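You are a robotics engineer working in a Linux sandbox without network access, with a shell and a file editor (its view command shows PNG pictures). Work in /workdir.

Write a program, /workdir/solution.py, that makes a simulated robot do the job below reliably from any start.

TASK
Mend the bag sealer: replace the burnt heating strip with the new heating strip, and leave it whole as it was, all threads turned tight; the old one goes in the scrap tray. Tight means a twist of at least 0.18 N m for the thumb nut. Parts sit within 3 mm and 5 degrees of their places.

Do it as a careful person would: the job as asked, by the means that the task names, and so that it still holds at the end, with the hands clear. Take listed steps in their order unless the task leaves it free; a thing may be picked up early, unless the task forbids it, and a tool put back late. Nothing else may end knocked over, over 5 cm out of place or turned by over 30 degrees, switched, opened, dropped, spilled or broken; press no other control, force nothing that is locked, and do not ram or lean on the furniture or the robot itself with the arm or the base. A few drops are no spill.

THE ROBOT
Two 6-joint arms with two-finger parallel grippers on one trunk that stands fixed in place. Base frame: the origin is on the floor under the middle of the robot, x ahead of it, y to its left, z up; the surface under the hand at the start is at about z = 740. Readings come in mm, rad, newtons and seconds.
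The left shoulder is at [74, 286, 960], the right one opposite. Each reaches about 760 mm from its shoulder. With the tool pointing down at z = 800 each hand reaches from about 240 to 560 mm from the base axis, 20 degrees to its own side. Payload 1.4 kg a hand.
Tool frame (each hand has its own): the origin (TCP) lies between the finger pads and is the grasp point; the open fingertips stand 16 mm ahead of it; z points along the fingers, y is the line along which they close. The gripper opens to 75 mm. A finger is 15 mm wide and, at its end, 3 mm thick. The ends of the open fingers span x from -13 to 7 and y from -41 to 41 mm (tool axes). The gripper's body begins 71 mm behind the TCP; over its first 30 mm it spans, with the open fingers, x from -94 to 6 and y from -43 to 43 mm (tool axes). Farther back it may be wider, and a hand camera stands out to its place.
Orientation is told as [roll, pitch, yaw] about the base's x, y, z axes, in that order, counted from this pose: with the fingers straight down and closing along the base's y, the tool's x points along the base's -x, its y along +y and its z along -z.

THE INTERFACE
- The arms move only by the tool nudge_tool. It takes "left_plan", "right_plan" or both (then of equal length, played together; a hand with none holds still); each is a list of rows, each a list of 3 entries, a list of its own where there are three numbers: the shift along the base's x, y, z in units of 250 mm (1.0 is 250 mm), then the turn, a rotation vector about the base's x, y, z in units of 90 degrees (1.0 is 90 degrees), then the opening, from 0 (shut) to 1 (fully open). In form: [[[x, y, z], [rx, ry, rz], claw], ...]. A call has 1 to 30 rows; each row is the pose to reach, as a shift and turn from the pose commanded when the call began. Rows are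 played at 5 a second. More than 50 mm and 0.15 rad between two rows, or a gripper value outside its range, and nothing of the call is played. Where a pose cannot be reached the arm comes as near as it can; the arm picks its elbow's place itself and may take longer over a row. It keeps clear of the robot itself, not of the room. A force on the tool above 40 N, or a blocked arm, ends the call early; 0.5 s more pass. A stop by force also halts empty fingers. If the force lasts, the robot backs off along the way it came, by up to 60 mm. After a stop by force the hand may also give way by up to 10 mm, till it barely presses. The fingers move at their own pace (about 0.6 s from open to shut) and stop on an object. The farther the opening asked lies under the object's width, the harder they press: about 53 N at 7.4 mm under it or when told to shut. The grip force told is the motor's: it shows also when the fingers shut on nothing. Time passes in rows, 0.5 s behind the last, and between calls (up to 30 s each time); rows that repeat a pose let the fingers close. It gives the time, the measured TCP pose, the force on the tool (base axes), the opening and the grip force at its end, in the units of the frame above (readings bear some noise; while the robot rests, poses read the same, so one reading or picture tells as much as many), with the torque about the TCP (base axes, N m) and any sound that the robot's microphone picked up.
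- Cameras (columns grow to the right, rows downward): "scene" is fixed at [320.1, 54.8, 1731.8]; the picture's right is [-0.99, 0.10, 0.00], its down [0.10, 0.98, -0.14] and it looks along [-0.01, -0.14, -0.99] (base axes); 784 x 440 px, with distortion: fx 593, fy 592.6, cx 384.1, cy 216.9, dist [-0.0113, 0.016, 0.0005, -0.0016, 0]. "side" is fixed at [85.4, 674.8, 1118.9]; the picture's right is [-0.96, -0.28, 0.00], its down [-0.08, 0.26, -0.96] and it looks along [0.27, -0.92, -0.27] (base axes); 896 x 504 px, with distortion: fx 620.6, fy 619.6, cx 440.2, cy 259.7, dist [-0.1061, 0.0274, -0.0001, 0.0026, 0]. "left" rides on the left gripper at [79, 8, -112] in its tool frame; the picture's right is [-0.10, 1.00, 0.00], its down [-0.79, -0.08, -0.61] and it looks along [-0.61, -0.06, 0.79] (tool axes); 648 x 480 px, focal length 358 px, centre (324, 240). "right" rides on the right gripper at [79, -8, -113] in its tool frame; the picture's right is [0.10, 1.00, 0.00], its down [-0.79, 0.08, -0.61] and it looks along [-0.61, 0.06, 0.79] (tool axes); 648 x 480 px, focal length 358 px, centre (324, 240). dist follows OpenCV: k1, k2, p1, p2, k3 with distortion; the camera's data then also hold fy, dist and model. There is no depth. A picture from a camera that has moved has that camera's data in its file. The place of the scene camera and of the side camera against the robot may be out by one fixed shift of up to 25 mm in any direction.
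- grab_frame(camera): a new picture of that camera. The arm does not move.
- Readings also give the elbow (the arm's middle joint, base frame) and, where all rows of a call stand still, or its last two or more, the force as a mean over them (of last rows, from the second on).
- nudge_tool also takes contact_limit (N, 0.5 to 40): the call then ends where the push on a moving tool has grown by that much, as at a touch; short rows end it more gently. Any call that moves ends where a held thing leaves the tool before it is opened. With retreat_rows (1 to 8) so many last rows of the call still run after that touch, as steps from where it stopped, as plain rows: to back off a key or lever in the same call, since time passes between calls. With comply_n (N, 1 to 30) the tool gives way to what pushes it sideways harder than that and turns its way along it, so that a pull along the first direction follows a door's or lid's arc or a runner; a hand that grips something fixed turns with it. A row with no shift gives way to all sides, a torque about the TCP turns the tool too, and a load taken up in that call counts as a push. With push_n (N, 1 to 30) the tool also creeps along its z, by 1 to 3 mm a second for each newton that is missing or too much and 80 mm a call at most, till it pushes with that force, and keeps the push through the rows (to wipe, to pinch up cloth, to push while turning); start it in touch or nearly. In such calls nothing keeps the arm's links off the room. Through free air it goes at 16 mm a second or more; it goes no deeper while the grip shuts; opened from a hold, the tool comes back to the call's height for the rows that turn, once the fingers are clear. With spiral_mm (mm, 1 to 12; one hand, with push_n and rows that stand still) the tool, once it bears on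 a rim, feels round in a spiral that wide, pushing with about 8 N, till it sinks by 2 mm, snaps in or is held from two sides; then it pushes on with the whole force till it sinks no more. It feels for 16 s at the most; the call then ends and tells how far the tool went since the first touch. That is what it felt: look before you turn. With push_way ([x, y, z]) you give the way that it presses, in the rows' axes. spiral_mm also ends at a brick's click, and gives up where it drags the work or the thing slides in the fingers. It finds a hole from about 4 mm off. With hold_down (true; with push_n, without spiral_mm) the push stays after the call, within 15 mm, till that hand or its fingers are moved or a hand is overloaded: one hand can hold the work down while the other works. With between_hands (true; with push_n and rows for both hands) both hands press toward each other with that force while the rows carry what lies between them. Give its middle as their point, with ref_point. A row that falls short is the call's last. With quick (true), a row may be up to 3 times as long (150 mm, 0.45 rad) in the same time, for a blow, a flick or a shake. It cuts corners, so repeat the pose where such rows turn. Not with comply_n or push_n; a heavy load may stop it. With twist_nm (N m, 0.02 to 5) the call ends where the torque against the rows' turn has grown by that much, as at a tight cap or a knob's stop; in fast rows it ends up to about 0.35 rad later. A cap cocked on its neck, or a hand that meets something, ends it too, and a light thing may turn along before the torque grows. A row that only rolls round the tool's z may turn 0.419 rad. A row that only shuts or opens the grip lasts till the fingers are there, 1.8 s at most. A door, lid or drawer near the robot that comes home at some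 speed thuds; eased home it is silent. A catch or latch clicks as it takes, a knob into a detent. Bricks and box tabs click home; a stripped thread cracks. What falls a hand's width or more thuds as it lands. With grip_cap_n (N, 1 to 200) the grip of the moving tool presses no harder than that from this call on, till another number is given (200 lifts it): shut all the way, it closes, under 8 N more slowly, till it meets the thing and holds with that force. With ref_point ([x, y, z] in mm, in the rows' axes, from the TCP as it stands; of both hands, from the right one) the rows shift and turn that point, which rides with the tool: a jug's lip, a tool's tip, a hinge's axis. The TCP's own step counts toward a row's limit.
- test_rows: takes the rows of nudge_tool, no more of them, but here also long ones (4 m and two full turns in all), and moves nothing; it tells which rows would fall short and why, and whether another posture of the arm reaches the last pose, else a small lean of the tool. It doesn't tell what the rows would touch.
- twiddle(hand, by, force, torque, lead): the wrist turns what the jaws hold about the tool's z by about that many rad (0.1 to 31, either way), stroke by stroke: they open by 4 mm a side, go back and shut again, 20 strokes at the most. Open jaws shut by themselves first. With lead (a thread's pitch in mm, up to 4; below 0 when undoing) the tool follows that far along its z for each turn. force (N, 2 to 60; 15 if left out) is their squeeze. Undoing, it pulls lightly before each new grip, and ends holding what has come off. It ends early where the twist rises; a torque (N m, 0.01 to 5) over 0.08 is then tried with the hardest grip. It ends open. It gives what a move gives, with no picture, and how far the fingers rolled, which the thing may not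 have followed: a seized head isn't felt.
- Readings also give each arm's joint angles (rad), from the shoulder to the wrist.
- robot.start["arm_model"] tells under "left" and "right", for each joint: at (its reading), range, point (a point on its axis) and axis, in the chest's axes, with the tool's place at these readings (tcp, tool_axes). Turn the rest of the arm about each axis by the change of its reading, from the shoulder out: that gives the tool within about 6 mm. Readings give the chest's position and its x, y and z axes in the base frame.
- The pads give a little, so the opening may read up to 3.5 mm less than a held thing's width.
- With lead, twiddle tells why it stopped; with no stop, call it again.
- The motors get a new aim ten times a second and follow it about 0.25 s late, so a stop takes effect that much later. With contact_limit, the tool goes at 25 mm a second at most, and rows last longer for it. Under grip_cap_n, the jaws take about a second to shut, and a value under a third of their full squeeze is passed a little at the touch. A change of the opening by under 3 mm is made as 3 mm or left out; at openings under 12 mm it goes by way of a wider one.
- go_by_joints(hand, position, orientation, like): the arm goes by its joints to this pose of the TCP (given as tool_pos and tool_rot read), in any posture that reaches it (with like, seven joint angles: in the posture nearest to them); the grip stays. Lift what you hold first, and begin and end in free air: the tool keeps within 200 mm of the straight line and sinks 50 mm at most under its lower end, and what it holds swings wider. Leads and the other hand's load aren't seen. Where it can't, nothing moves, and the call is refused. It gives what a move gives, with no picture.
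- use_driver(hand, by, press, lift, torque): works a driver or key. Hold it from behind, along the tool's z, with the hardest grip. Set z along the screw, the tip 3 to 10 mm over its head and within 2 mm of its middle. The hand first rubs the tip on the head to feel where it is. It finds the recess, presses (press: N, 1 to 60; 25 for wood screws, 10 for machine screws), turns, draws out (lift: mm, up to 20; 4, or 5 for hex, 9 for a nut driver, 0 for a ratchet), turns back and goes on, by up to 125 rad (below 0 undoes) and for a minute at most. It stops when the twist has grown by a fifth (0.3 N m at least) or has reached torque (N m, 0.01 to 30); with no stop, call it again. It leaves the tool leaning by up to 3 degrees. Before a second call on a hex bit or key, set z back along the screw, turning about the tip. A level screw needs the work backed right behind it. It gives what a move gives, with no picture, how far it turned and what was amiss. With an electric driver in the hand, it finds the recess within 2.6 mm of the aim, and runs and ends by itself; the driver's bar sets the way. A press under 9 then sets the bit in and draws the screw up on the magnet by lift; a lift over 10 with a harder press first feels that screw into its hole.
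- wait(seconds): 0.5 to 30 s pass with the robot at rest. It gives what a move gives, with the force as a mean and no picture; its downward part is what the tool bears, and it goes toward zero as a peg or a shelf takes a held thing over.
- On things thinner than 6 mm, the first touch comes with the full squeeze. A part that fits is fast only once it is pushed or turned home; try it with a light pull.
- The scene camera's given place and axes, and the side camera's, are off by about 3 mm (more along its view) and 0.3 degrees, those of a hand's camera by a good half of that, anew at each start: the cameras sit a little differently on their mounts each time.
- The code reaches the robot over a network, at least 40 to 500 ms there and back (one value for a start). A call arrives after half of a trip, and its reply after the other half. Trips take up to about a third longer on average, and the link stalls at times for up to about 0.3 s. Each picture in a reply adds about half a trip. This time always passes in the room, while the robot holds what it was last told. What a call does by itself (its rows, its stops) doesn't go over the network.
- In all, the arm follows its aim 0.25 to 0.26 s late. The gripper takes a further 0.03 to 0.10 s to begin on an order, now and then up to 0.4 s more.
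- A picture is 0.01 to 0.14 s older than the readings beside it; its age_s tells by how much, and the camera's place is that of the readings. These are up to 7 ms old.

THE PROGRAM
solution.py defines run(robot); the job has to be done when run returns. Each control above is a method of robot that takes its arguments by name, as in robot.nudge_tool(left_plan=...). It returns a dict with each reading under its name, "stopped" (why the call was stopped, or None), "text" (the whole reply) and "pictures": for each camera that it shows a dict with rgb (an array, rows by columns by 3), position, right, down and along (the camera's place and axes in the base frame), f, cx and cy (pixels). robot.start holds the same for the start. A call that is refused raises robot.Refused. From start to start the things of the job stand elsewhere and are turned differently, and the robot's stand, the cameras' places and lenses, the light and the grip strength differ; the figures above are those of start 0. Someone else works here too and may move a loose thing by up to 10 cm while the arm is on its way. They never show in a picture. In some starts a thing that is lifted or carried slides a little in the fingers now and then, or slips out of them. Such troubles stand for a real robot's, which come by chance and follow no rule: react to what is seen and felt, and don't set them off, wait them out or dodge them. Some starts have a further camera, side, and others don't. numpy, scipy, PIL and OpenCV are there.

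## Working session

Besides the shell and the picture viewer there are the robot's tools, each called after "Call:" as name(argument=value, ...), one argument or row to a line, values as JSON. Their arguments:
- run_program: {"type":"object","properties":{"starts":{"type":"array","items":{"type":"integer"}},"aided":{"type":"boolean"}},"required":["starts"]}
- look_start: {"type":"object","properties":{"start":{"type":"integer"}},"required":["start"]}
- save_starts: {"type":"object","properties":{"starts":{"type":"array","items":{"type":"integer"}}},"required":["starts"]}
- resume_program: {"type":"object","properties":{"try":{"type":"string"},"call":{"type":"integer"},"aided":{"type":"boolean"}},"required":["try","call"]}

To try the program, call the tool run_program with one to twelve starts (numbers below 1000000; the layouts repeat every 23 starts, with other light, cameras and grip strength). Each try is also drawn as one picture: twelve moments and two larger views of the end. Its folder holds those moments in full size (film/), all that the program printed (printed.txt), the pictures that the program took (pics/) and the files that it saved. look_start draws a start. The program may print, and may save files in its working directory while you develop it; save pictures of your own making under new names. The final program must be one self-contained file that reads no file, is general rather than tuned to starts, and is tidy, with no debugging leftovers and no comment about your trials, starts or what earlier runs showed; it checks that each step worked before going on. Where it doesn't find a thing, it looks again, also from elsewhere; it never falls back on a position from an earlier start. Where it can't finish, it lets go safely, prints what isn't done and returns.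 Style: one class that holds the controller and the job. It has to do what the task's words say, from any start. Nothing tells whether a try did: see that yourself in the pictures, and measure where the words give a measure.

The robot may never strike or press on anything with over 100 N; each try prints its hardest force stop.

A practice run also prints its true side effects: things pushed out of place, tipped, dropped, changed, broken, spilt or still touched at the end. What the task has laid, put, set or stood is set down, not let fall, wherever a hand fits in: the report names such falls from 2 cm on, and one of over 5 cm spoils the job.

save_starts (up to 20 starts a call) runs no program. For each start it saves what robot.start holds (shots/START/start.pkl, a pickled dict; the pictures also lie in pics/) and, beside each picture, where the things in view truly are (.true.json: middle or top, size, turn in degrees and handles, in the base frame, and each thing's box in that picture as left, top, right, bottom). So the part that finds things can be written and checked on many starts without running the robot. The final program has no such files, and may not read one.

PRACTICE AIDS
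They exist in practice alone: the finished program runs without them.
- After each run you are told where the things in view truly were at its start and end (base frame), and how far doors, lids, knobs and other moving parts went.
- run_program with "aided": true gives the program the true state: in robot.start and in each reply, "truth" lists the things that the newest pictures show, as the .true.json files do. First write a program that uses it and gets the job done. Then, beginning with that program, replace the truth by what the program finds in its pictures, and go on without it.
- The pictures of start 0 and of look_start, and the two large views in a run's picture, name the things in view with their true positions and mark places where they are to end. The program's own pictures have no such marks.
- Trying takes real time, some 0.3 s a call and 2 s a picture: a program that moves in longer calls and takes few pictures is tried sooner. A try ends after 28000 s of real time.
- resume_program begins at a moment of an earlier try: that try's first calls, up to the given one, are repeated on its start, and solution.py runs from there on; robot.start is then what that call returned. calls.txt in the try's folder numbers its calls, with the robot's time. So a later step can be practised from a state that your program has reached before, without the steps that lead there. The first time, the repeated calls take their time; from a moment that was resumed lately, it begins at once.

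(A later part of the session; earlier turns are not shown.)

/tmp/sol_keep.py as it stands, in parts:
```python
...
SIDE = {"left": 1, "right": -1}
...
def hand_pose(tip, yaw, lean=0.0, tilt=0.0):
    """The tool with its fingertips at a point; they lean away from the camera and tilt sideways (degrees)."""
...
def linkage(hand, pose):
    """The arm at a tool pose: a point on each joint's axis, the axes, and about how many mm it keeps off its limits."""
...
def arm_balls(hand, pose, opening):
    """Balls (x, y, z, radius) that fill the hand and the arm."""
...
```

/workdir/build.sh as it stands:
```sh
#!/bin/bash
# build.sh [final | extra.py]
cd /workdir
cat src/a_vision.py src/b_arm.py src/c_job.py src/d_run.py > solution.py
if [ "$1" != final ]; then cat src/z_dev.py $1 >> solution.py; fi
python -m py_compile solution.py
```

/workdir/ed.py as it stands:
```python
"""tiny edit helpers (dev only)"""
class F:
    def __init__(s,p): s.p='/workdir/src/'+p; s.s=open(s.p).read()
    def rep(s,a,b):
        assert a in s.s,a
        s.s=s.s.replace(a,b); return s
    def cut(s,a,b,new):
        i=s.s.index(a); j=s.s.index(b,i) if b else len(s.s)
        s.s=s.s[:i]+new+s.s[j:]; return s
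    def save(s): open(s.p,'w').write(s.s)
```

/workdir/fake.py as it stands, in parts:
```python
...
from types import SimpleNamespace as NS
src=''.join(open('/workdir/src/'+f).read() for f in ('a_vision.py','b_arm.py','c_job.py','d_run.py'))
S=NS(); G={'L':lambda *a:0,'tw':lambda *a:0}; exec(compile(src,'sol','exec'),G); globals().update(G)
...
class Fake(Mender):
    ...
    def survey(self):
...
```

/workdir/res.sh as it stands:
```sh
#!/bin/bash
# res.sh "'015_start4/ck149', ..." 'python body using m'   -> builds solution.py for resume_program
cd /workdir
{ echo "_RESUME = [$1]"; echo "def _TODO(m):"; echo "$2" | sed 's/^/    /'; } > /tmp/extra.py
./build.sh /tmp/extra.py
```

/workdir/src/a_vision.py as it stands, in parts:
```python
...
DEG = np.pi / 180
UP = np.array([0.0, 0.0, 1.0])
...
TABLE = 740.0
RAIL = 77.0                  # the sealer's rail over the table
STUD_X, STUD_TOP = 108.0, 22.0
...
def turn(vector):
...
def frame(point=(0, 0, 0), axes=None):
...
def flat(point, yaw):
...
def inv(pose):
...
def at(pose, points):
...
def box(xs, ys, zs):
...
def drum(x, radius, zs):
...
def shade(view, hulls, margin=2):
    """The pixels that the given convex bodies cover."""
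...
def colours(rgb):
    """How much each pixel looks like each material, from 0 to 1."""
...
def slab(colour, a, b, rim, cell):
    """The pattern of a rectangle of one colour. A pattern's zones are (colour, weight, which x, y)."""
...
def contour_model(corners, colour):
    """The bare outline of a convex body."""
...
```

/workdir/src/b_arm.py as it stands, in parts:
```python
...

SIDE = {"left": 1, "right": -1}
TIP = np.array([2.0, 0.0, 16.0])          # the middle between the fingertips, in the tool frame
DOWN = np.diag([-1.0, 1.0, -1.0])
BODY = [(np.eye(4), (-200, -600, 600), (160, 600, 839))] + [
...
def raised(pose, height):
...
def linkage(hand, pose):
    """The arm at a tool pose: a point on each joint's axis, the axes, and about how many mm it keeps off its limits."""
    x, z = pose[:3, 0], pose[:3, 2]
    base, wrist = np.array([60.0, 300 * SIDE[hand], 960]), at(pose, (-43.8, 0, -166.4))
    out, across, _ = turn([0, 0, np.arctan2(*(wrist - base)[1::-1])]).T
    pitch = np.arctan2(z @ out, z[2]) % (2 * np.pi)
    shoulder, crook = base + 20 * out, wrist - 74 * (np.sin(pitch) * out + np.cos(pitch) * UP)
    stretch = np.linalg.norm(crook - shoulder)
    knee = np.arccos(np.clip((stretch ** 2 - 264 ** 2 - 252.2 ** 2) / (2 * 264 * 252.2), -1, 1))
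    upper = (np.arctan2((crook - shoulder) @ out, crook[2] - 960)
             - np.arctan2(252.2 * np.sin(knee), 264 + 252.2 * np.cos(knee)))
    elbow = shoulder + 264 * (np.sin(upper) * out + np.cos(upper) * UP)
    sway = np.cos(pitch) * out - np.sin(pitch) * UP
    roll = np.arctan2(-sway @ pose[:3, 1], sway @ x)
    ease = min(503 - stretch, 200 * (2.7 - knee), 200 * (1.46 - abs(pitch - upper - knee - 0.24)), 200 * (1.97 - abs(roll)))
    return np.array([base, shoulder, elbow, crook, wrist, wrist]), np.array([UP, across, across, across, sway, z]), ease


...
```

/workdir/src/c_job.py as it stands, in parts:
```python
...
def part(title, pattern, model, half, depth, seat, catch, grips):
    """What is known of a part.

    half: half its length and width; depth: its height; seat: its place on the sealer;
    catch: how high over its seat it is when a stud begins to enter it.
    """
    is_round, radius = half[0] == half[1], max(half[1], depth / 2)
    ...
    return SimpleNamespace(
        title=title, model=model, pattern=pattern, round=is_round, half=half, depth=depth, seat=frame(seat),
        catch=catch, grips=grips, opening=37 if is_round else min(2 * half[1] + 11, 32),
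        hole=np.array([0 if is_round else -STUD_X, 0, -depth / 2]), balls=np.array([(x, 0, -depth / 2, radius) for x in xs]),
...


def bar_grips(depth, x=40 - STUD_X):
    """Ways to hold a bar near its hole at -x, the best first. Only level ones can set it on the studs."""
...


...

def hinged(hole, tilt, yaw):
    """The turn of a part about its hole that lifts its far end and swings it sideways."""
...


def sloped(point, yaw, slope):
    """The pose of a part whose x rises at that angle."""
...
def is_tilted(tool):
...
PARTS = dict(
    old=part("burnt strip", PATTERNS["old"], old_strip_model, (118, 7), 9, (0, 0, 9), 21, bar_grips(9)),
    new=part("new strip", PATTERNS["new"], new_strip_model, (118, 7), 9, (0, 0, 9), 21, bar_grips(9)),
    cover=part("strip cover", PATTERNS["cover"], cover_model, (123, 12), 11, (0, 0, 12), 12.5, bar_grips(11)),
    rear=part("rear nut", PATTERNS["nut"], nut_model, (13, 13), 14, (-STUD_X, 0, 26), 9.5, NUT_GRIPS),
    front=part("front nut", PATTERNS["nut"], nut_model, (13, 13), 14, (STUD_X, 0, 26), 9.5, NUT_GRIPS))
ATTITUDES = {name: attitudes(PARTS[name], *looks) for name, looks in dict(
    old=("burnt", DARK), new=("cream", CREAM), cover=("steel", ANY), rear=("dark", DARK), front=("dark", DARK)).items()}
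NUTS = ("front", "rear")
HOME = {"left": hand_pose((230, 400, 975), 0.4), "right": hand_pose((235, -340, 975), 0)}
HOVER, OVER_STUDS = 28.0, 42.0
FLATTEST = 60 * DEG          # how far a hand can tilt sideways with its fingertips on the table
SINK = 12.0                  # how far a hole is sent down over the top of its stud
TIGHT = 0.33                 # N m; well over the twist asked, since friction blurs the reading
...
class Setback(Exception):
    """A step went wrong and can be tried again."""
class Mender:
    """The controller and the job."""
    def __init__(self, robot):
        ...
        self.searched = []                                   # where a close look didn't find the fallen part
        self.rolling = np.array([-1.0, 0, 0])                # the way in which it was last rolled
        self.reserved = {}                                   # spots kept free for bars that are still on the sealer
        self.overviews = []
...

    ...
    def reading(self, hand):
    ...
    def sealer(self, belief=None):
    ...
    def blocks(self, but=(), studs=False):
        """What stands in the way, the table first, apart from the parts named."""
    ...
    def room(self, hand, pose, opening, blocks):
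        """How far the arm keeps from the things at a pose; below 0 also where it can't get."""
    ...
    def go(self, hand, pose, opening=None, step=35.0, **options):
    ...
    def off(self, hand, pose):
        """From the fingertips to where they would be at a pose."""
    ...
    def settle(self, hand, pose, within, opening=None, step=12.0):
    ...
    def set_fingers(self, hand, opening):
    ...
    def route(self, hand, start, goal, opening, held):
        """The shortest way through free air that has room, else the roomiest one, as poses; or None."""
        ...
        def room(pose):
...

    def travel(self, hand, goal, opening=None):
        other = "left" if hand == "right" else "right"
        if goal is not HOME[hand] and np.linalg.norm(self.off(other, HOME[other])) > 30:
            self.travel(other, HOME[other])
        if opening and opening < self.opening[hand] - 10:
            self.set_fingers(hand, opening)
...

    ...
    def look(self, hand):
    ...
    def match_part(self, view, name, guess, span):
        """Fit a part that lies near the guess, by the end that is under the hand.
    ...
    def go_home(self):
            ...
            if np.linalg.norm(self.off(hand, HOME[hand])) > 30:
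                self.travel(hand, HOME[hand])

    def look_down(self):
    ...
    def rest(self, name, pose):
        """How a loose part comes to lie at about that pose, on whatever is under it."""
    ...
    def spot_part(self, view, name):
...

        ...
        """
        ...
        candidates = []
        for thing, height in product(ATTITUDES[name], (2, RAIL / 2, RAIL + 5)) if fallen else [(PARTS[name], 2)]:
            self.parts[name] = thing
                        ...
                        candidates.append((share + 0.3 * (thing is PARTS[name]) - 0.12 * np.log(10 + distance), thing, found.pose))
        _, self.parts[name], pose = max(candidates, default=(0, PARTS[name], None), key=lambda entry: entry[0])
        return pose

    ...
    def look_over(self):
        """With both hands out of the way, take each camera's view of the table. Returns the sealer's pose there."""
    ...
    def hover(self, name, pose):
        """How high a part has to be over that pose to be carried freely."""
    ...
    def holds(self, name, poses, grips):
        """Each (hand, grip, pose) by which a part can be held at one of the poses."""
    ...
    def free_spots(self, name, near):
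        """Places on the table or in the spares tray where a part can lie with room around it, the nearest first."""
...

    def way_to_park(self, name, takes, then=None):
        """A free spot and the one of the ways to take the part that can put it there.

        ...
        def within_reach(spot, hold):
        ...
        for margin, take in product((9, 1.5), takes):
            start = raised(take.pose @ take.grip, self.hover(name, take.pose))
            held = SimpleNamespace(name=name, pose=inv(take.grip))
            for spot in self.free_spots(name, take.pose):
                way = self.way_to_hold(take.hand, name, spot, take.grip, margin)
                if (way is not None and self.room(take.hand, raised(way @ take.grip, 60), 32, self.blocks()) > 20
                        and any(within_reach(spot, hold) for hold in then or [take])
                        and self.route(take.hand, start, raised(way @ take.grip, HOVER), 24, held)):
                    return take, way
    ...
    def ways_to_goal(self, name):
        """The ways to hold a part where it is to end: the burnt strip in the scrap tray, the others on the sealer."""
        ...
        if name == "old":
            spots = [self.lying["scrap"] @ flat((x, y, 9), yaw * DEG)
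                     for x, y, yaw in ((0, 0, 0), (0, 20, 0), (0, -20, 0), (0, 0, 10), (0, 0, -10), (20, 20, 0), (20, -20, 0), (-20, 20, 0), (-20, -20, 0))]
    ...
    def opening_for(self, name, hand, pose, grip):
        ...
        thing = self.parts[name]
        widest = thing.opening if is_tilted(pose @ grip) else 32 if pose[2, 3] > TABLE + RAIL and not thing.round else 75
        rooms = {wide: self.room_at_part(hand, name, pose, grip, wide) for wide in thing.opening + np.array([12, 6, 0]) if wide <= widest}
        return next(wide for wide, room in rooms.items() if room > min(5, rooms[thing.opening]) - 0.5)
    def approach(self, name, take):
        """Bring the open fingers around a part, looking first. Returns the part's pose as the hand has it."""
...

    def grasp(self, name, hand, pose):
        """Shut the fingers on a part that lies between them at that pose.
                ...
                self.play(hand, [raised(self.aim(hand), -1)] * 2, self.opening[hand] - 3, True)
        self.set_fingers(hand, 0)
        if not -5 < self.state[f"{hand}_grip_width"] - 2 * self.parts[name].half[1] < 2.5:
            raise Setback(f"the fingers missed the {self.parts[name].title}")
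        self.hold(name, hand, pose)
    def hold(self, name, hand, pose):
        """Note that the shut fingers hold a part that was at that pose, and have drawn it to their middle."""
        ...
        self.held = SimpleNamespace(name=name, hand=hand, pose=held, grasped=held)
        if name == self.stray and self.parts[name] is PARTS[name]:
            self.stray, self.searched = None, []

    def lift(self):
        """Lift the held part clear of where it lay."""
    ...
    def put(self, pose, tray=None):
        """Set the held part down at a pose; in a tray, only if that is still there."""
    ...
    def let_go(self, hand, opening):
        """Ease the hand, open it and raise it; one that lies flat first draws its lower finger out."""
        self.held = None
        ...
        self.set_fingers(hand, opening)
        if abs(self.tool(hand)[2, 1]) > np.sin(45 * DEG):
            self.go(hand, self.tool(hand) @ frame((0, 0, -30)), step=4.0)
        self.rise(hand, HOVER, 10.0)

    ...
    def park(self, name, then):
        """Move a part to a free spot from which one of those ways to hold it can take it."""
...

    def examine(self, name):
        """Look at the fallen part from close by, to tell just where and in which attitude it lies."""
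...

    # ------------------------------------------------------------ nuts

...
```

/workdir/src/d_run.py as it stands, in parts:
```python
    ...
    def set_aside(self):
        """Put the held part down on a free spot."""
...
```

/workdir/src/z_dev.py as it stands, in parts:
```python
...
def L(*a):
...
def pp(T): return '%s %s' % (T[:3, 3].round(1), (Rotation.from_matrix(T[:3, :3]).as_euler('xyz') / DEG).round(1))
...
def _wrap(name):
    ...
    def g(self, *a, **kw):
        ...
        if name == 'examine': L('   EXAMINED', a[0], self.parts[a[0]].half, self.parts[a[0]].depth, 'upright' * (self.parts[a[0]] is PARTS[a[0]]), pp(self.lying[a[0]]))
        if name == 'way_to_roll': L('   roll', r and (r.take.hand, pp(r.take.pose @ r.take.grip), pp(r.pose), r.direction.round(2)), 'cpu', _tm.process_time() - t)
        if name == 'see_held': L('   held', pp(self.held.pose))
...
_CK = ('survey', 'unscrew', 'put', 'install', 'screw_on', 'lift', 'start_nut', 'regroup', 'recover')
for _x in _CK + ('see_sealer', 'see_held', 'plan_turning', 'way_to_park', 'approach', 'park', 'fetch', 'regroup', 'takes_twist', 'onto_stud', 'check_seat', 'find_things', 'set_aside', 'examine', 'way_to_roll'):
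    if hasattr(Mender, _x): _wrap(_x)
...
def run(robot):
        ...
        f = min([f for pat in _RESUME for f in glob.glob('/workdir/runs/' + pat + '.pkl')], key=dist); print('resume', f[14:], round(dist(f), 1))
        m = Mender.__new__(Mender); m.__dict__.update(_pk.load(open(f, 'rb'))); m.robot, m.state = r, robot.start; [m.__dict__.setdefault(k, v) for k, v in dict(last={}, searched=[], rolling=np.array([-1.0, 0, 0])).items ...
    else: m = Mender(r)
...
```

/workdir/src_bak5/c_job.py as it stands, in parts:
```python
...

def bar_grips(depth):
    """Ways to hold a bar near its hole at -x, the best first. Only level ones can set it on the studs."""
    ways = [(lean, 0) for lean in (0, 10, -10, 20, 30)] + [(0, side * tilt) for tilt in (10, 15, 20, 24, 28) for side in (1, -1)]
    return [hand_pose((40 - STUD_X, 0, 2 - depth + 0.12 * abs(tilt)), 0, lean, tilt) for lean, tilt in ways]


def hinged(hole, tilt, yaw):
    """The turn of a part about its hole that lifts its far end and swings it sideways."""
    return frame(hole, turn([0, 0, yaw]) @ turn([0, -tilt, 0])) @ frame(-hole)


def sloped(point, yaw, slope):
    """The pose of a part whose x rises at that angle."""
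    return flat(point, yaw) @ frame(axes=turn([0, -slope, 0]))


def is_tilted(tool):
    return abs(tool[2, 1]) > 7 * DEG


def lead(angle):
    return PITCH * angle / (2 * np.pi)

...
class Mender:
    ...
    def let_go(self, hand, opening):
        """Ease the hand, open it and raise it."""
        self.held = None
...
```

```bash
cd /workdir; cat > t25.py <<'EOF'
from fake import *
def sway(h,p):
    _,ax,_=linkage(h,p); return np.degrees(np.arcsin(ax[1]@p[:3,2]))
for s in (4,9,3):
 m=Fake(s); m.survey(); B=m.blocks([],True); print('layout',s,m.belief[12:].round(2))
 for half in (90,45):
  for A,la in product(SIDE,(0,-10,20)):
    res=[]
    for z,x,yaw,lb in product((900,950,1000),(300,350,400,450),(0,15,-15,30,-30),(0,15,30)):
      T={}
      for h in SIDE:
        P=flat((x,0,z),yaw*DEG)@frame(axes=turn([-SIDE[h]*half*DEG,0,0]))@frame(5*UP)
        T[h]=P@(hand_pose((-68,0,-9),0,la) if h==A else hand_pose((60,0,-13),0,lb))
      e=min(min(linkage(h,t)[2],m.room(h,t,50,B),3*(88-abs(sway(h,t)))) for h in SIDE for t in (T[h],T[h]@frame((0,0,-50))))
      a,b=(arm_balls(h,T[h],50) for h in SIDE)
      d=(np.linalg.norm(a[:,None,:3]-b[:,:3],axis=-1)-a[:,3:]-b[:,3]).min()
      res.append((round(min(e,d)),round(e),round(d),z,x,yaw,lb))
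    res.sort(reverse=True); print(half,A,la,sum(r[0]>20 for r in res),res[:2],[r for r in res if r[3]==900][:1])
EOF
python t25.py
```

```text
layout 4 [450.   -20.     1.45]
90 left 0 11 [(31, 35, 31, 1000, 350, 0, 30), (31, 31, 31, 1000, 450, 30, 30)] [(-30, -30, 61, 900, 450, 0, 0)]
90 left -10 6 [(31, 31, 31, 1000, 450, 30, 30), (29, 29, 31, 1000, 400, 30, 30)] [(-22, -22, 41, 900, 450, 15, 15)]
90 left 20 8 [(31, 37, 31, 1000, 400, -15, 30), (31, 34, 31, 1000, 450, -15, 30)] [(-29, -29, 31, 900, 450, -15, 30)]
90 right 0 12 [(35, 35, 60, 1000, 350, 0, 15), (31, 35, 31, 1000, 350, 0, 30)] [(-25, -25, 61, 900, 450, 0, 0)]
90 right -10 8 [(32, 32, 41, 1000, 350, -15, 15), (31, 34, 31, 1000, 400, -15, 30)] [(-6, -6, 42, 900, 400, 0, 0)]
90 right 20 11 [(33, 33, 64, 1000, 450, 0, 15), (31, 33, 31, 1000, 450, 0, 30)] [(-16, -16, 96, 900, 450, 15, 0)]
45 left 0 25 [(31, 110, 31, 950, 300, 0, 0), (31, 102, 31, 950, 300, -15, 0)] [(31, 73, 31, 900, 300, 0, 0)]
45 left -10 0 [(14, 110, 14, 950, 300, 0, 0), (14, 80, 14, 1000, 300, 0, 0)] [(14, 73, 14, 900, 300, 0, 0)]
45 left 20 86 [(64, 129, 64, 1000, 300, -15, 0), (64, 105, 64, 950, 300, -15, 0)] [(64, 67, 64, 900, 300, -15, 0)]
45 right 0 25 [(31, 110, 31, 950, 300, 0, 0), (31, 102, 31, 950, 300, 15, 0)] [(31, 74, 31, 900, 300, 30, 0)]
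45 right -10 0 [(14, 110, 14, 950, 300, 0, 0), (14, 80, 14, 1000, 300, 0, 0)] [(14, 73, 14, 900, 300, -15, 0)]
45 right 20 86 [(64, 130, 64, 950, 300, 30, 0), (64, 129, 64, 1000, 300, 15, 0)] [(64, 91, 64, 900, 300, 30, 0)]
layout 9 [ 443.   -106.      1.41]
90 left 0 19 [(35, 35, 60, 1000, 350, 0, 15), (32, 32, 60, 1000, 400, 0, 15)] [(-1, -1, 61, 900, 450, 0, 0)]
90 left -10 10 [(32, 32, 41, 1000, 350, 15, 15), (31, 50, 31, 1000, 450, 15, 30)] [(-1, -1, 42, 900, 450, 0, 0)]
90 left 20 17 [(40, 40, 64, 1000, 450, 0, 15), (38, 38, 96, 1000, 400, -15, 0)] [(-16, -16, 64, 900, 450, -15, 15)]
90 right 0 19 [(35, 35, 60, 1000, 350, 0, 15), (32, 32, 60, 1000, 400, 0, 15)] [(-1, -1, 61, 900, 450, 0, 0)]
90 right -10 10 [(32, 32, 41, 1000, 350, -15, 15), (31, 50, 31, 1000, 450, -15, 30)] [(-6, -6, 42, 900, 400, 0, 0)]
90 right 20 17 [(40, 40, 64, 1000, 450, 0, 15), (38, 38, 96, 1000, 400, 15, 0)] [(-16, -16, 96, 900, 450, 15, 0)]
45 left 0 25 [(31, 110, 31, 950, 300, 0, 0), (31, 102, 31, 950, 300, -15, 0)] [(31, 79, 31, 900, 300, -15, 0)]
45 left -10 0 [(14, 110, 14, 950, 300, 0, 0), (14, 80, 14, 1000, 300, 0, 0)] [(14, 79, 14, 900, 300, -15, 0)]
45 left 20 86 [(64, 129, 64, 1000, 300, -15, 0), (64, 129, 64, 950, 300, -30, 0)] [(64, 87, 64, 900, 300, -30, 0)]
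45 right 0 25 [(31, 110, 31, 950, 300, 0, 0), (31, 102, 31, 950, 300, 15, 0)] [(31, 89, 31, 900, 300, 15, 0)]
45 right -10 0 [(14, 110, 14, 950, 300, 0, 0), (14, 89, 14, 900, 300, 15, 0)] [(14, 89, 14, 900, 300, 15, 0)]
45 right 20 86 [(64, 133, 64, 950, 300, 30, 0), (64, 129, 64, 1000, 300, 15, 0)] [(64, 98, 64, 900, 300, 30, 0)]
layout 3 [475.   -94.     1.43]
90 left 0 18 [(35, 35, 60, 1000, 350, 0, 15), (32, 32, 60, 1000, 400, 0, 15)] [(-3, -3, 31, 900, 450, 0, 30)]
90 left -10 10 [(32, 32, 41, 1000, 350, 15, 15), (31, 50, 31, 1000, 450, 15, 30)] [(-3, -3, 31, 900, 450, 0, 30)]
90 left 20 17 [(40, 40, 64, 1000, 450, 0, 15), (38, 38, 96, 1000, 400, -15, 0)] [(-16, -16, 64, 900, 450, -15, 15)]
90 right 0 19 [(35, 35, 60, 1000, 350, 0, 15), (32, 32, 60, 1000, 400, 0, 15)] [(-1, -1, 61, 900, 450, 0, 0)]
90 right -10 10 [(32, 32, 41, 1000, 350, -15, 15), (31, 50, 31, 1000, 450, -15, 30)] [(-1, -1, 42, 900, 450, 0, 0)]
90 right 20 17 [(40, 40, 64, 1000, 450, 0, 15), (38, 38, 96, 1000, 400, 15, 0)] [(-16, -16, 96, 900, 450, 15, 0)]
45 left 0 25 [(31, 110, 31, 950, 300, 0, 0), (31, 102, 31, 950, 300, -15, 0)] [(31, 89, 31, 900, 300, -15, 0)]
45 left -10 0 [(14, 110, 14, 950, 300, 0, 0), (14, 89, 14, 900, 300, -15, 0)] [(14, 89, 14, 900, 300, -15, 0)]
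45 left 20 86 [(64, 133, 64, 950, 300, -30, 0), (64, 129, 64, 1000, 300, -15, 0)] [(64, 100, 64, 900, 300, -30, 0)]
45 right 0 25 [(31, 110, 31, 950, 300, 0, 0), (31, 105, 31, 900, 300, 15, 0)] [(31, 105, 31, 900, 300, 15, 0)]
45 right -10 0 [(14, 110, 14, 950, 300, 0, 0), (14, 90, 14, 900, 300, 15, 0)] [(14, 90, 14, 900, 300, 15, 0)]
45 right 20 86 [(64, 133, 64, 950, 300, 30, 0), (64, 129, 64, 1000, 300, 15, 0)] [(64, 117, 64, 900, 300, 30, 0)]
```

```bash
cd /workdir; cat > e9.py <<'EOF'
from ed import F
f=F('b_arm.py')
f.rep('''    ease = min(503 - stretch, 200 * (2.7 - knee), 200 * (1.46 - abs(pitch - upper - knee - 0.24)), 200 * (1.97 - abs(roll)))
''','''    ease = min(503 - stretch, 200 * min(2.7 - knee, 1.46 - abs(pitch - upper - knee - 0.24), np.arccos(abs(z @ across)) - 0.15, 1.97 - abs(roll)))
''')
f.save()
f=F('c_job.py')
f.rep('''opening=37 if is_round else min(2 * half[1] + 11, 32),''','''opening=37 if half[1] > 12 else min(2 * half[1] + 11, 32),''')
f.cut('def bar_grips','def hinged','''def bar_grips(depth):
    """Ways to hold a bar near its hole at -x, the best first. Only level ones can set it on the studs."""
    ways = [(lean, 0) for lean in (0, 10, -10, 20, 30)] + [(0, side * tilt) for tilt in (10, 15, 20, 24, 28) for side in (1, -1)]
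    return [hand_pose((40 - STUD_X, 0, 2 - depth + 0.12 * abs(tilt)), 0, lean, tilt) for lean, tilt in ways]


def attitudes(thing, material, colour):
    """The ways in which a part may lie, each described like a part: upright, on its side and on its back."""
    (a, b), c = thing.half, thing.depth / 2
    side, back = ((c, b), drum(0, a, (-c, c))[:, ::-1]), ((a, b), drum(0, a, (-c, c)))
    if not thing.round:
        side, back = ((a, c), box((-a, a), (-c, c), (-b, b))), ((a, b), box((-a, a), (-b, b), (-c, c)))
    ways = [thing]
    for half, corners in (side, back):
        depth = np.ptp(corners[:, 2])
        grips = [hand_pose((0, 0, -depth / 2), 0, lean) @ frame((0, 0, 4)) for lean in (-10, 25, -30, 40, 10)]
        ways.append(part(thing.title, slab(material, *half, 10, thing.pattern.cell), contour_model(corners - depth / 2 * UP, colour),
                         half, depth, (0, 0, 0), 0, grips if thing.round else bar_grips(min(depth, 14))))
    return ways


''')
f.rep('''FLATTEST = 60 * DEG          # how far a hand can tilt sideways with its fingertips on the table
''','')
f.rep('''        self.rolling = np.array([-1.0, 0, 0])                # the way in which it was last rolled
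''','')
f.rep('''    def travel(self, hand, goal, opening=None):
        other = "left" if hand == "right" else "right"
        if goal is not HOME[hand] and np.linalg.norm(self.off(other, HOME[other])) > 30:
            self.travel(other, HOME[other])
''','''    def travel(self, hand, goal, opening=None, alone=True):
        """Take a hand to a pose through free air; alone, once the other one is out of the way."""
        other = OTHER[hand]
        if alone and np.linalg.norm(self.off(other, HOME[other])) > 30:
            self.travel(other, HOME[other], alone=False)
''')
f.rep('''                self.travel(hand, HOME[hand])
''','''                self.travel(hand, HOME[hand], alone=False)
''')
f.rep('''if fallen else [(PARTS[name], 2)]:''','''if fallen else [(self.parts[name], 2)]:''')
f.rep('''default=(0, PARTS[name], None)''','''default=(0, thing, None)''')
f.rep('''self.lying["scrap"] @ flat((x, y, 9), yaw * DEG)''','''self.lying["scrap"] @ flat((x, y, self.parts[name].depth), yaw * DEG)''')
f.rep('''        widest = thing.opening if is_tilted(pose @ grip) else 32 if pose[2, 3] > TABLE + RAIL and not thing.round else 75
''','''        widest = thing.opening if is_tilted(pose @ grip) else 32 if pose[2, 3] > TABLE + RAIL and name not in NUTS else 75
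''')
f.rep('''        if name == self.stray and self.parts[name] is PARTS[name]:
            self.stray, self.searched = None, []
''','''        if name == self.stray and self.is_fit(name):
            self.stray, self.searched = None, []
''')
f.rep('''        """Ease the hand, open it and raise it; one that lies flat first draws its lower finger out."""''','''        """Ease the hand, open it and raise it."""''')
f.rep('''        if abs(self.tool(hand)[2, 1]) > np.sin(45 * DEG):
            self.go(hand, self.tool(hand) @ frame((0, 0, -30)), step=4.0)
''','')
f.cut('    def examine(self','    # ------------------------------------------------------------ nuts','''    def is_fit(self, name):
        """Whether a part can go to its place the way it lies; the burnt strip may lie either way up."""
        return self.parts[name] is PARTS[name] or name == "old"

    def examine(self, name):
        """Look at the fallen part from close by, to tell just where and in which attitude it lies.

        Returns the way in which a nut's top faces, which its brass insert tells.
        """
        stand = next(self.holds(name, [raised(self.lying[name], 20)], self.parts[name].grips), None)
        if stand:
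            self.travel(stand.hand, raised(stand.pose @ stand.grip, HOVER), self.parts[name].opening + 12)
            view, fits = self.look(stand.hand), []
            for thing in ATTITUDES[name]:
                self.parts[name] = thing
                found = self.match_part(view, name, self.rest(name, stand.pose), 30)
                fits.append((found.share + 0.3 * (thing is PARTS[name] and found.share > 0.7), thing, found))
            _, self.parts[name], found = max(fits, key=lambda entry: entry[0])
            if found.share > 0.6:
                self.lying[name] = self.rest(name, found.pose)
                brass = colours(view.rgb)["brass"] * shade(view, [at(found.pose, self.parts[name].hull * 0.8)], 0)
                L('   brass', brass.sum())
                return (view.pose - found.pose)[:3, 3] * (1 if brass.sum() > 15 else -1)
        self.searched.append(at(self.lying[name], self.parts[name].hull))
        raise Setback(f"the {self.parts[name].title} isn't where it seemed to be")

    def way_to_roll(self, name, facing):
        """A way to take a toppled nut and, at a free spot, a leaning pose from which it falls onto its next face."""
        thing, blocks, spots = self.parts[name], self.blocks([name])[1:], list(self.free_spots(name, self.lying[name]))
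        for take in self.holds(name, [self.lying[name]], thing.grips):
            lean = np.arcsin(take.grip[0, 2])
            angle = -75 * DEG * np.sign(lean) if thing.round else 55 * DEG * np.sign(facing @ take.pose[:3, 0])
            height = thing.half[0] * np.sin(abs(angle)) + thing.depth / 2 * (np.cos(angle) - 2)
            for spot, yaw in product(spots[::len(spots) // 60 + 1], np.arange(0, 360, 45) * DEG) if -36 < (lean + angle) / DEG < 46 else ():
                pose = sloped(spot[:3, 3] + height * UP, yaw, angle) @ frame(thing.depth / 2 * UP)
                if all(self.room(take.hand, raised(pose @ take.grip, up), thing.opening, blocks) > 18 for up in (0, HOVER, 80)):
                    return SimpleNamespace(take=take, pose=pose, spot=spot)
        return None

    def way_to_pass(self, name):
        """A way to take a toppled bar, and the poses in which the hands hold it together from two of its sides."""
        thing, blocks = self.parts[name], self.blocks([name], True)
        roll = (90 if thing.depth == PARTS[name].depth else 45) * DEG
        for take, z, x, yaw, lean in product(self.holds(name, [self.lying[name]], thing.grips[:5]),
                                             (900, 950, 1000), (350, 300, 400), (0, 15, -15), (15, 0, 30)):
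            sides = {hand: flat((x, 0, z), yaw * DEG) @ frame(axes=turn([-roll * SIDE[hand], 0, 0])) for hand in SIDE}
            pose = sides[OTHER[take.hand]] @ frame(PARTS[name].depth / 2 * UP)
            tools = {take.hand: sides[take.hand] @ frame(thing.depth / 2 * UP) @ take.grip,
                     OTHER[take.hand]: pose @ hand_pose((60, 0, -PARTS[name].depth - 2), 0, lean)}
            left, right = (arm_balls(hand, tools[hand], 50) for hand in SIDE)
            if ((np.linalg.norm(left[:, None, :3] - right[:, :3], axis=-1) - left[:, 3:] - right[:, 3]).min() > 20
                    and all(min(linkage(hand, tool)[2], self.room(hand, tool, 50, blocks)) > 20
                            for hand in SIDE for tool in (tools[hand], tools[hand] @ BACK))):
                return SimpleNamespace(take=take, pose=pose, tools=tools)
        return None

    def pass_over(self, way):
        """Give the held bar to the other hand, which takes it by the face that may be its top."""
        name, giver, taker = self.held.name, self.held.hand, OTHER[self.held.hand]
        self.travel(giver, way.tools[giver])
        self.settle(giver, way.tools[giver], 3)
        self.travel(taker, way.tools[taker] @ BACK, 50, alone=False)
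        self.settle(taker, way.tools[taker], 3)
        self.parts[name], self.held = PARTS[name], None
        try:
            self.grasp(name, taker, way.pose)
        finally:
            self.stray = name
        self.set_fingers(giver, 50)
        self.go(giver, way.tools[giver] @ BACK, step=12.0)

    def recover(self):
        """Move the fallen part to a free spot, and turn it over on the way if it has toppled."""
        name = self.stray
        facing = self.examine(name)
        way = not self.is_fit(name) and (self.way_to_roll(name, facing) if name in NUTS else self.way_to_pass(name))
        if not way:
            return self.park(name, self.ways_to_goal(name) if self.is_fit(name) else None)
        self.grasp(name, way.take.hand, self.approach(name, way.take))
        self.lift()
        if name in NUTS:
            self.put(way.pose)
            self.lying[name] = way.spot
        else:
            self.pass_over(way)
            self.set_aside()

''')
f.rep('''HOVER, OVER_STUDS = 28.0, 42.0
''','''HOVER, OVER_STUDS = 28.0, 42.0
BACK = frame((0, 0, -50))    # a tool pose drawn back from what it holds
''')
f.save()
F('b_arm.py').rep('''SIDE = {"left": 1, "right": -1}
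''','''SIDE = {"left": 1, "right": -1}
OTHER = {"left": "right", "right": "left"}
''').save()
f=F('z_dev.py')
f.rep('''pp(r.pose), r.direction.round(2)), 'cpu', _tm.process_time() - t)''','''pp(r.pose)), 'cpu', _tm.process_time() - t)
        if name == 'way_to_pass': L('   pass', r and (r.take.hand, pp(r.take.pose @ r.take.grip), pp(r.pose), [pp(x) for x in r.tools.values()]), 'cpu', _tm.process_time() - t)''')
f.rep("'examine', 'way_to_roll'","'examine', 'way_to_roll', 'way_to_pass', 'pass_over'")
f.rep(", rolling=np.array([-1.0, 0, 0])","")
f.save()
EOF
python e9.py; ./build.sh; grep -n "is not HOME\|is HOME" src/*.py
cat > t25.py <<'EOF'
from fake import *
class F2(Fake):
    def examine(self,name): return self.rng.normal(size=3)
    def grasp(self,name,hand,pose): self.width=2*self.parts[name].half[1]-1; Mender.grasp(self,name,hand,pose); self.width=24; self.notes.append(f'{name}:{hand[0]}{np.degrees(np.arccos(-self.tool(hand)[2,2])):.0f}')
for s in map(int,sys.argv[1:]):
  for name,att in (('cover',1),('cover',2),('new',1),('new',2),('front',1),('front',2)):
    out=[]
    for k in range(3):
      m=F2(s); m.rng=np.random.default_rng(k+10*s); m.survey(); m.look_over()
      m.fitted.pop(name,None); m.lying.pop(name,None); m.parts[name]=ATTITUDES[name][att]; m.stray=name
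      spots=[p for p in m.free_spots(name,m.sealer()) if np.linalg.norm(p[:2,3]-(350,0))<200 and any(m.holds(name,[p],m.parts[name].grips))] if k==0 else spots
      m.lying[name]=spots[m.rng.integers(len(spots))]; t=time.process_time()
      try: m.recover(); m.go_home(); r=''
      except Setback as e: r='SETBACK '+str(e)
      out.append('%s %s cpu%.0f'%(' '.join(m.notes),r,time.process_time()-t))
    print(s,name,att,' | '.join(out),flush=True)
EOF
timeout 550 python t25.py 4 & timeout 550 python t25.py 3 > x1.txt; wait; cat x1.txt
```

```text
4 cover 1 cover:l0 cover:r47 ->(345,25)  cpu1 | cover:l0 cover:r47 ->(345,25)  cpu1 | cover:l10 ->(360,-35)  cpu1
4 cover 2 cover:r15 ->(345,-170)  cpu1 | cover:l0 cover:r90 ->(345,40)  cpu1 | cover:l10 ->(360,-5)  cpu1
4 new 1 new:r0 new:l45 ->(345,10)  cpu1 | new:l0 new:r45 ->(345,-5)  cpu1 | new:l10 new:r47 ->(345,10)  cpu1
4 new 2 new:l0 new:r90 ->(345,25)  cpu1 | new:l10 new:r90 ->(345,25)  cpu1 | new:l20 new:r90 ->(345,-5)  cpu1
4 front 1 front:l10 ->(375,141)  cpu1 | front:l40 ->(360,100)  cpu1 | front:l10 ->(364,160)  cpu1
4 front 2 front:r40 ->(270,-282) SETBACK no free way for the right hand cpu1 | front:l40 ->(435,377)  cpu0 | front:r30 ->(353,160)  cpu0
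3 cover 1 cover:l10 ->(390,-65)  cpu1 | cover:r0 cover:l47 ->(375,-5)  cpu1 | cover:r0 cover:l47 ->(375,-5)  cpu1
3 cover 2 cover:l10 ->(390,-50)  cpu1 | cover:r0 cover:l90 ->(375,-5)  cpu1 | cover:l0 cover:r90 ->(375,-5)  cpu1
3 new 1 new:r0 new:l45 ->(375,-5)  cpu1 | new:r0 new:l45 ->(375,-5)  cpu1 | new:r0 new:l45 ->(375,-5)  cpu1
3 new 2 new:l10 ->(375,-95)  cpu1 | new:r0 new:l90 ->(375,-5)  cpu1 | new:r0 new:l90 ->(375,-5)  cpu1
3 front 1 front:r25 ->(322,-313)  cpu1 | front:l25 ->(420,306)  cpu1 | front:r10 ->(375,55)  cpu1
3 front 2 front:r40 ->(295,-280)  cpu0 | front:r40 ->(255,-282)  cpu0 | front:l40 ->(450,317)  cpu0
```

```bash
cd /workdir; cat > e9.py <<'EOF'
from ed import F
f=F('c_job.py')
f.rep('''        self.parts[name], self.held = PARTS[name], None
        try:
            self.grasp(name, taker, way.pose)
        finally:
            self.stray = name
        self.set_fingers(giver, 50)
        self.go(giver, way.tools[giver] @ BACK, step=12.0)
''','''        taken = self.shut_on(PARTS[name], taker)
        if taken:
            self.parts[name] = PARTS[name]
            self.hold(name, taker, way.pose)
            self.stray = name
        free = giver if taken else taker
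        self.set_fingers(free, 50)
        self.go(free, way.tools[free] @ BACK, step=12.0)
        if not taken:
            raise Setback(f"the {taker} hand missed the {PARTS[name].title}")
''')
f.rep('''    def grasp(self, name, hand, pose):''','''    def shut_on(self, thing, hand):
        """Shut the fingers, and tell whether they have stopped at a part's width."""
        self.set_fingers(hand, 0)
        return -5 < self.state[f"{hand}_grip_width"] - 2 * thing.half[1] < 2.5

    def grasp(self, name, hand, pose):''')
f.rep('''        self.set_fingers(hand, 0)
        if not -5 < self.state[f"{hand}_grip_width"] - 2 * self.parts[name].half[1] < 2.5:
''','''        if not self.shut_on(self.parts[name], hand):
''')
f.rep('''            return self.park(name, self.ways_to_goal(name) if self.is_fit(name) else None)
''','''            level_holds = [SimpleNamespace(hand=hand, grip=self.parts[name].grips[0]) for hand in SIDE]
            return self.park(name, self.ways_to_goal(name) if self.is_fit(name) else level_holds)
''')
f.rep('''                if all(self.room(take.hand, raised(pose @ take.grip, up), thing.opening, blocks) > 18 for up in (0, HOVER, 80)):
''','''                if self.room(take.hand, pose @ take.grip, thing.opening, blocks) > 18 and self.can_carry(name, take, pose):
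''')
f.rep('''    def way_to_park(self, name, takes, then=None):''','''    def can_carry(self, name, take, pose):
        """Whether there is a free way from above where a part is taken to above that pose."""
        start, held = raised(take.pose @ take.grip, self.hover(name, take.pose)), SimpleNamespace(name=name, pose=inv(take.grip))
        return bool(self.route(take.hand, start, raised(pose @ take.grip, HOVER), 24, held))

    def way_to_park(self, name, takes, then=None):''')
f.rep('''            start = raised(take.pose @ take.grip, self.hover(name, take.pose))
            held = SimpleNamespace(name=name, pose=inv(take.grip))
            for spot''','''            for spot''')
f.rep('''                        and any(within_reach(spot, hold) for hold in then or [take])
                        and self.route(take.hand, start, raised(way @ take.grip, HOVER), 24, held)):''','''                        and any(within_reach(spot, hold) for hold in then or [take]) and self.can_carry(name, take, way)):''')
f.save()
open('src/z_dev.py','a').write('''
def _topple(m, name, att):
    """turn an upright loose part over on purpose"""
    m.sent = {h: m.reading(h) for h in SIDE}
    orig = PARTS[name]; PARTS[name] = ATTITUDES[name][att]; m.parts[name] = orig; m.stray = name
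    way = m.way_to_pass(name)
    m.grasp(name, way.take.hand, m.approach(name, way.take)); m.lift(); m.pass_over(way); m.set_aside()
    PARTS[name] = orig; m.last[name] = m.lying[name]; m.go_home()
''')
EOF
python e9.py; sed -i 's/def grasp(self,name,hand,pose): self.width=2\*self.parts/def shut_on(self,t,h): self.set_fingers(h,0); return True\n    &/' t25.py; timeout 550 python t25.py 4; grep -E "CHECKPOINT|> (park|fetch)" runs/035_start70/log.txt | head -20; ./res.sh "'035_start70/ck139','035_start70/ck155','035_start70/ck122'" "_topple(m,'cover',2); _after_slip(m,'cover',5)"
```

```text
4 cover 1 cover:l0 ->(345,25)  cpu1 | cover:l0 ->(345,25)  cpu1 | cover:l10 ->(360,40)  cpu1
4 cover 2 cover:r15 ->(345,-5)  cpu1 | cover:l0 ->(345,40)  cpu1 | cover:l10 ->(345,-35)  cpu1
4 new 1 new:r0 ->(345,10)  cpu1 | new:l0 ->(345,-5)  cpu1 | new:l10 ->(345,-5)  cpu1
4 new 2 new:l0 ->(345,25)  cpu1 | new:l10 ->(345,25)  cpu1 | new:l20 ->(345,-5)  cpu1
4 front 1 front:l10 ->(375,141)  cpu1 | front:l40 ->(360,100)  cpu1 | front:l10 ->(364,160)  cpu1
4 front 2 front:r40 ->(255,-358)  cpu5 | front:l40 ->(435,377)  cpu1 | front:r30 ->(353,160)  cpu0
  33.3 #23 CHECKPOINT survey 23
 173.5 #70 CHECKPOINT put 70
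 173.5 #70 CHECKPOINT unscrew 70
 321.1 #122 CHECKPOINT put 122
 321.1 #122 CHECKPOINT unscrew 122
 321.1 #122 > park cover
 337.3 #130 CHECKPOINT lift 130
 351.4 #139 CHECKPOINT put 139
 351.4 #139 > fetch old
 367.8 #146 CHECKPOINT lift 146
 381.1 #155 CHECKPOINT put 155
 381.1 #155 > fetch new
 395.2 #163 CHECKPOINT lift 163
 429.2 #185 CHECKPOINT install 185
 429.2 #185 > fetch cover
 443.7 #192 CHECKPOINT lift 192
 478.5 #214 CHECKPOINT install 214
 478.5 #214 > fetch front
 491.0 #221 CHECKPOINT lift 221
 506.9 #230 CHECKPOINT start_nut 230
```

Call:
resume_program(
  try="035_start70",
  call=139,
)

```text
start 70: the program ran to its end; ended at 541 s after 109 calls; force stops 0; side effects: none; picture: runs/046_start70/film.png
truly, at the start (base frame, mm): bag sealer middle [468.0, -74.0, 803.0], turned -99.0 degrees; new heating strip middle [283.0, -43.0, 748.0], turned 107.0 degrees; strip cover middle [476.0, -47.0, 823.0], turned -99.0 degrees; thumb nut middle [493.0, 60.0, 836.0], turned -99.0 degrees; thumb nut middle [460.0, -153.0, 836.0], turned -99.0 degrees; scrap tray top [383.0, 281.0, 744.0], turned -174.0 degrees; sealer arm middle [431.0, -345.0, 958.0], turned to 140.0 degrees (shut 0.0, open 140.0); spares tray middle [295.0, -78.0, 748.0], turned -86.0 degrees; scrap tray middle [383.0, 281.0, 748.0], turned -174.0 degrees; bag sealer leaflet middle [723.0, -103.0, 873.0], turned -79.0 degrees
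truly, at the end (base frame, mm): bag sealer middle [468.0, -74.0, 803.0], turned -98.0 degrees; new heating strip middle [283.0, -43.0, 748.0], turned 107.0 degrees; strip cover middle [350.0, 130.0, 745.0], turned 6.0 degrees; thumb nut middle [382.0, 73.0, 747.0], turned -168.0 degrees; thumb nut middle [311.0, -287.0, 747.0], turned -86.0 degrees; burnt heating strip middle [476.0, -46.0, 821.0], turned -98.0 degrees; scrap tray top [383.0, 281.0, 744.0], turned -174.0 degrees; scrap tray middle [383.0, 281.0, 748.0], turned -174.0 degrees; spares tray middle [295.0, -78.0, 748.0], turned -86.0 degrees
truly, parts that move: sealer arm turns from 0 (shut) to 140 (open) degrees: 140 at the start, 140 to 140 on the way, 140 at the end
resume 035_start70/ck139.pkl 2.1
Setback the strip cover isn't where it seemed to be
recovered cover
cpu 29
```

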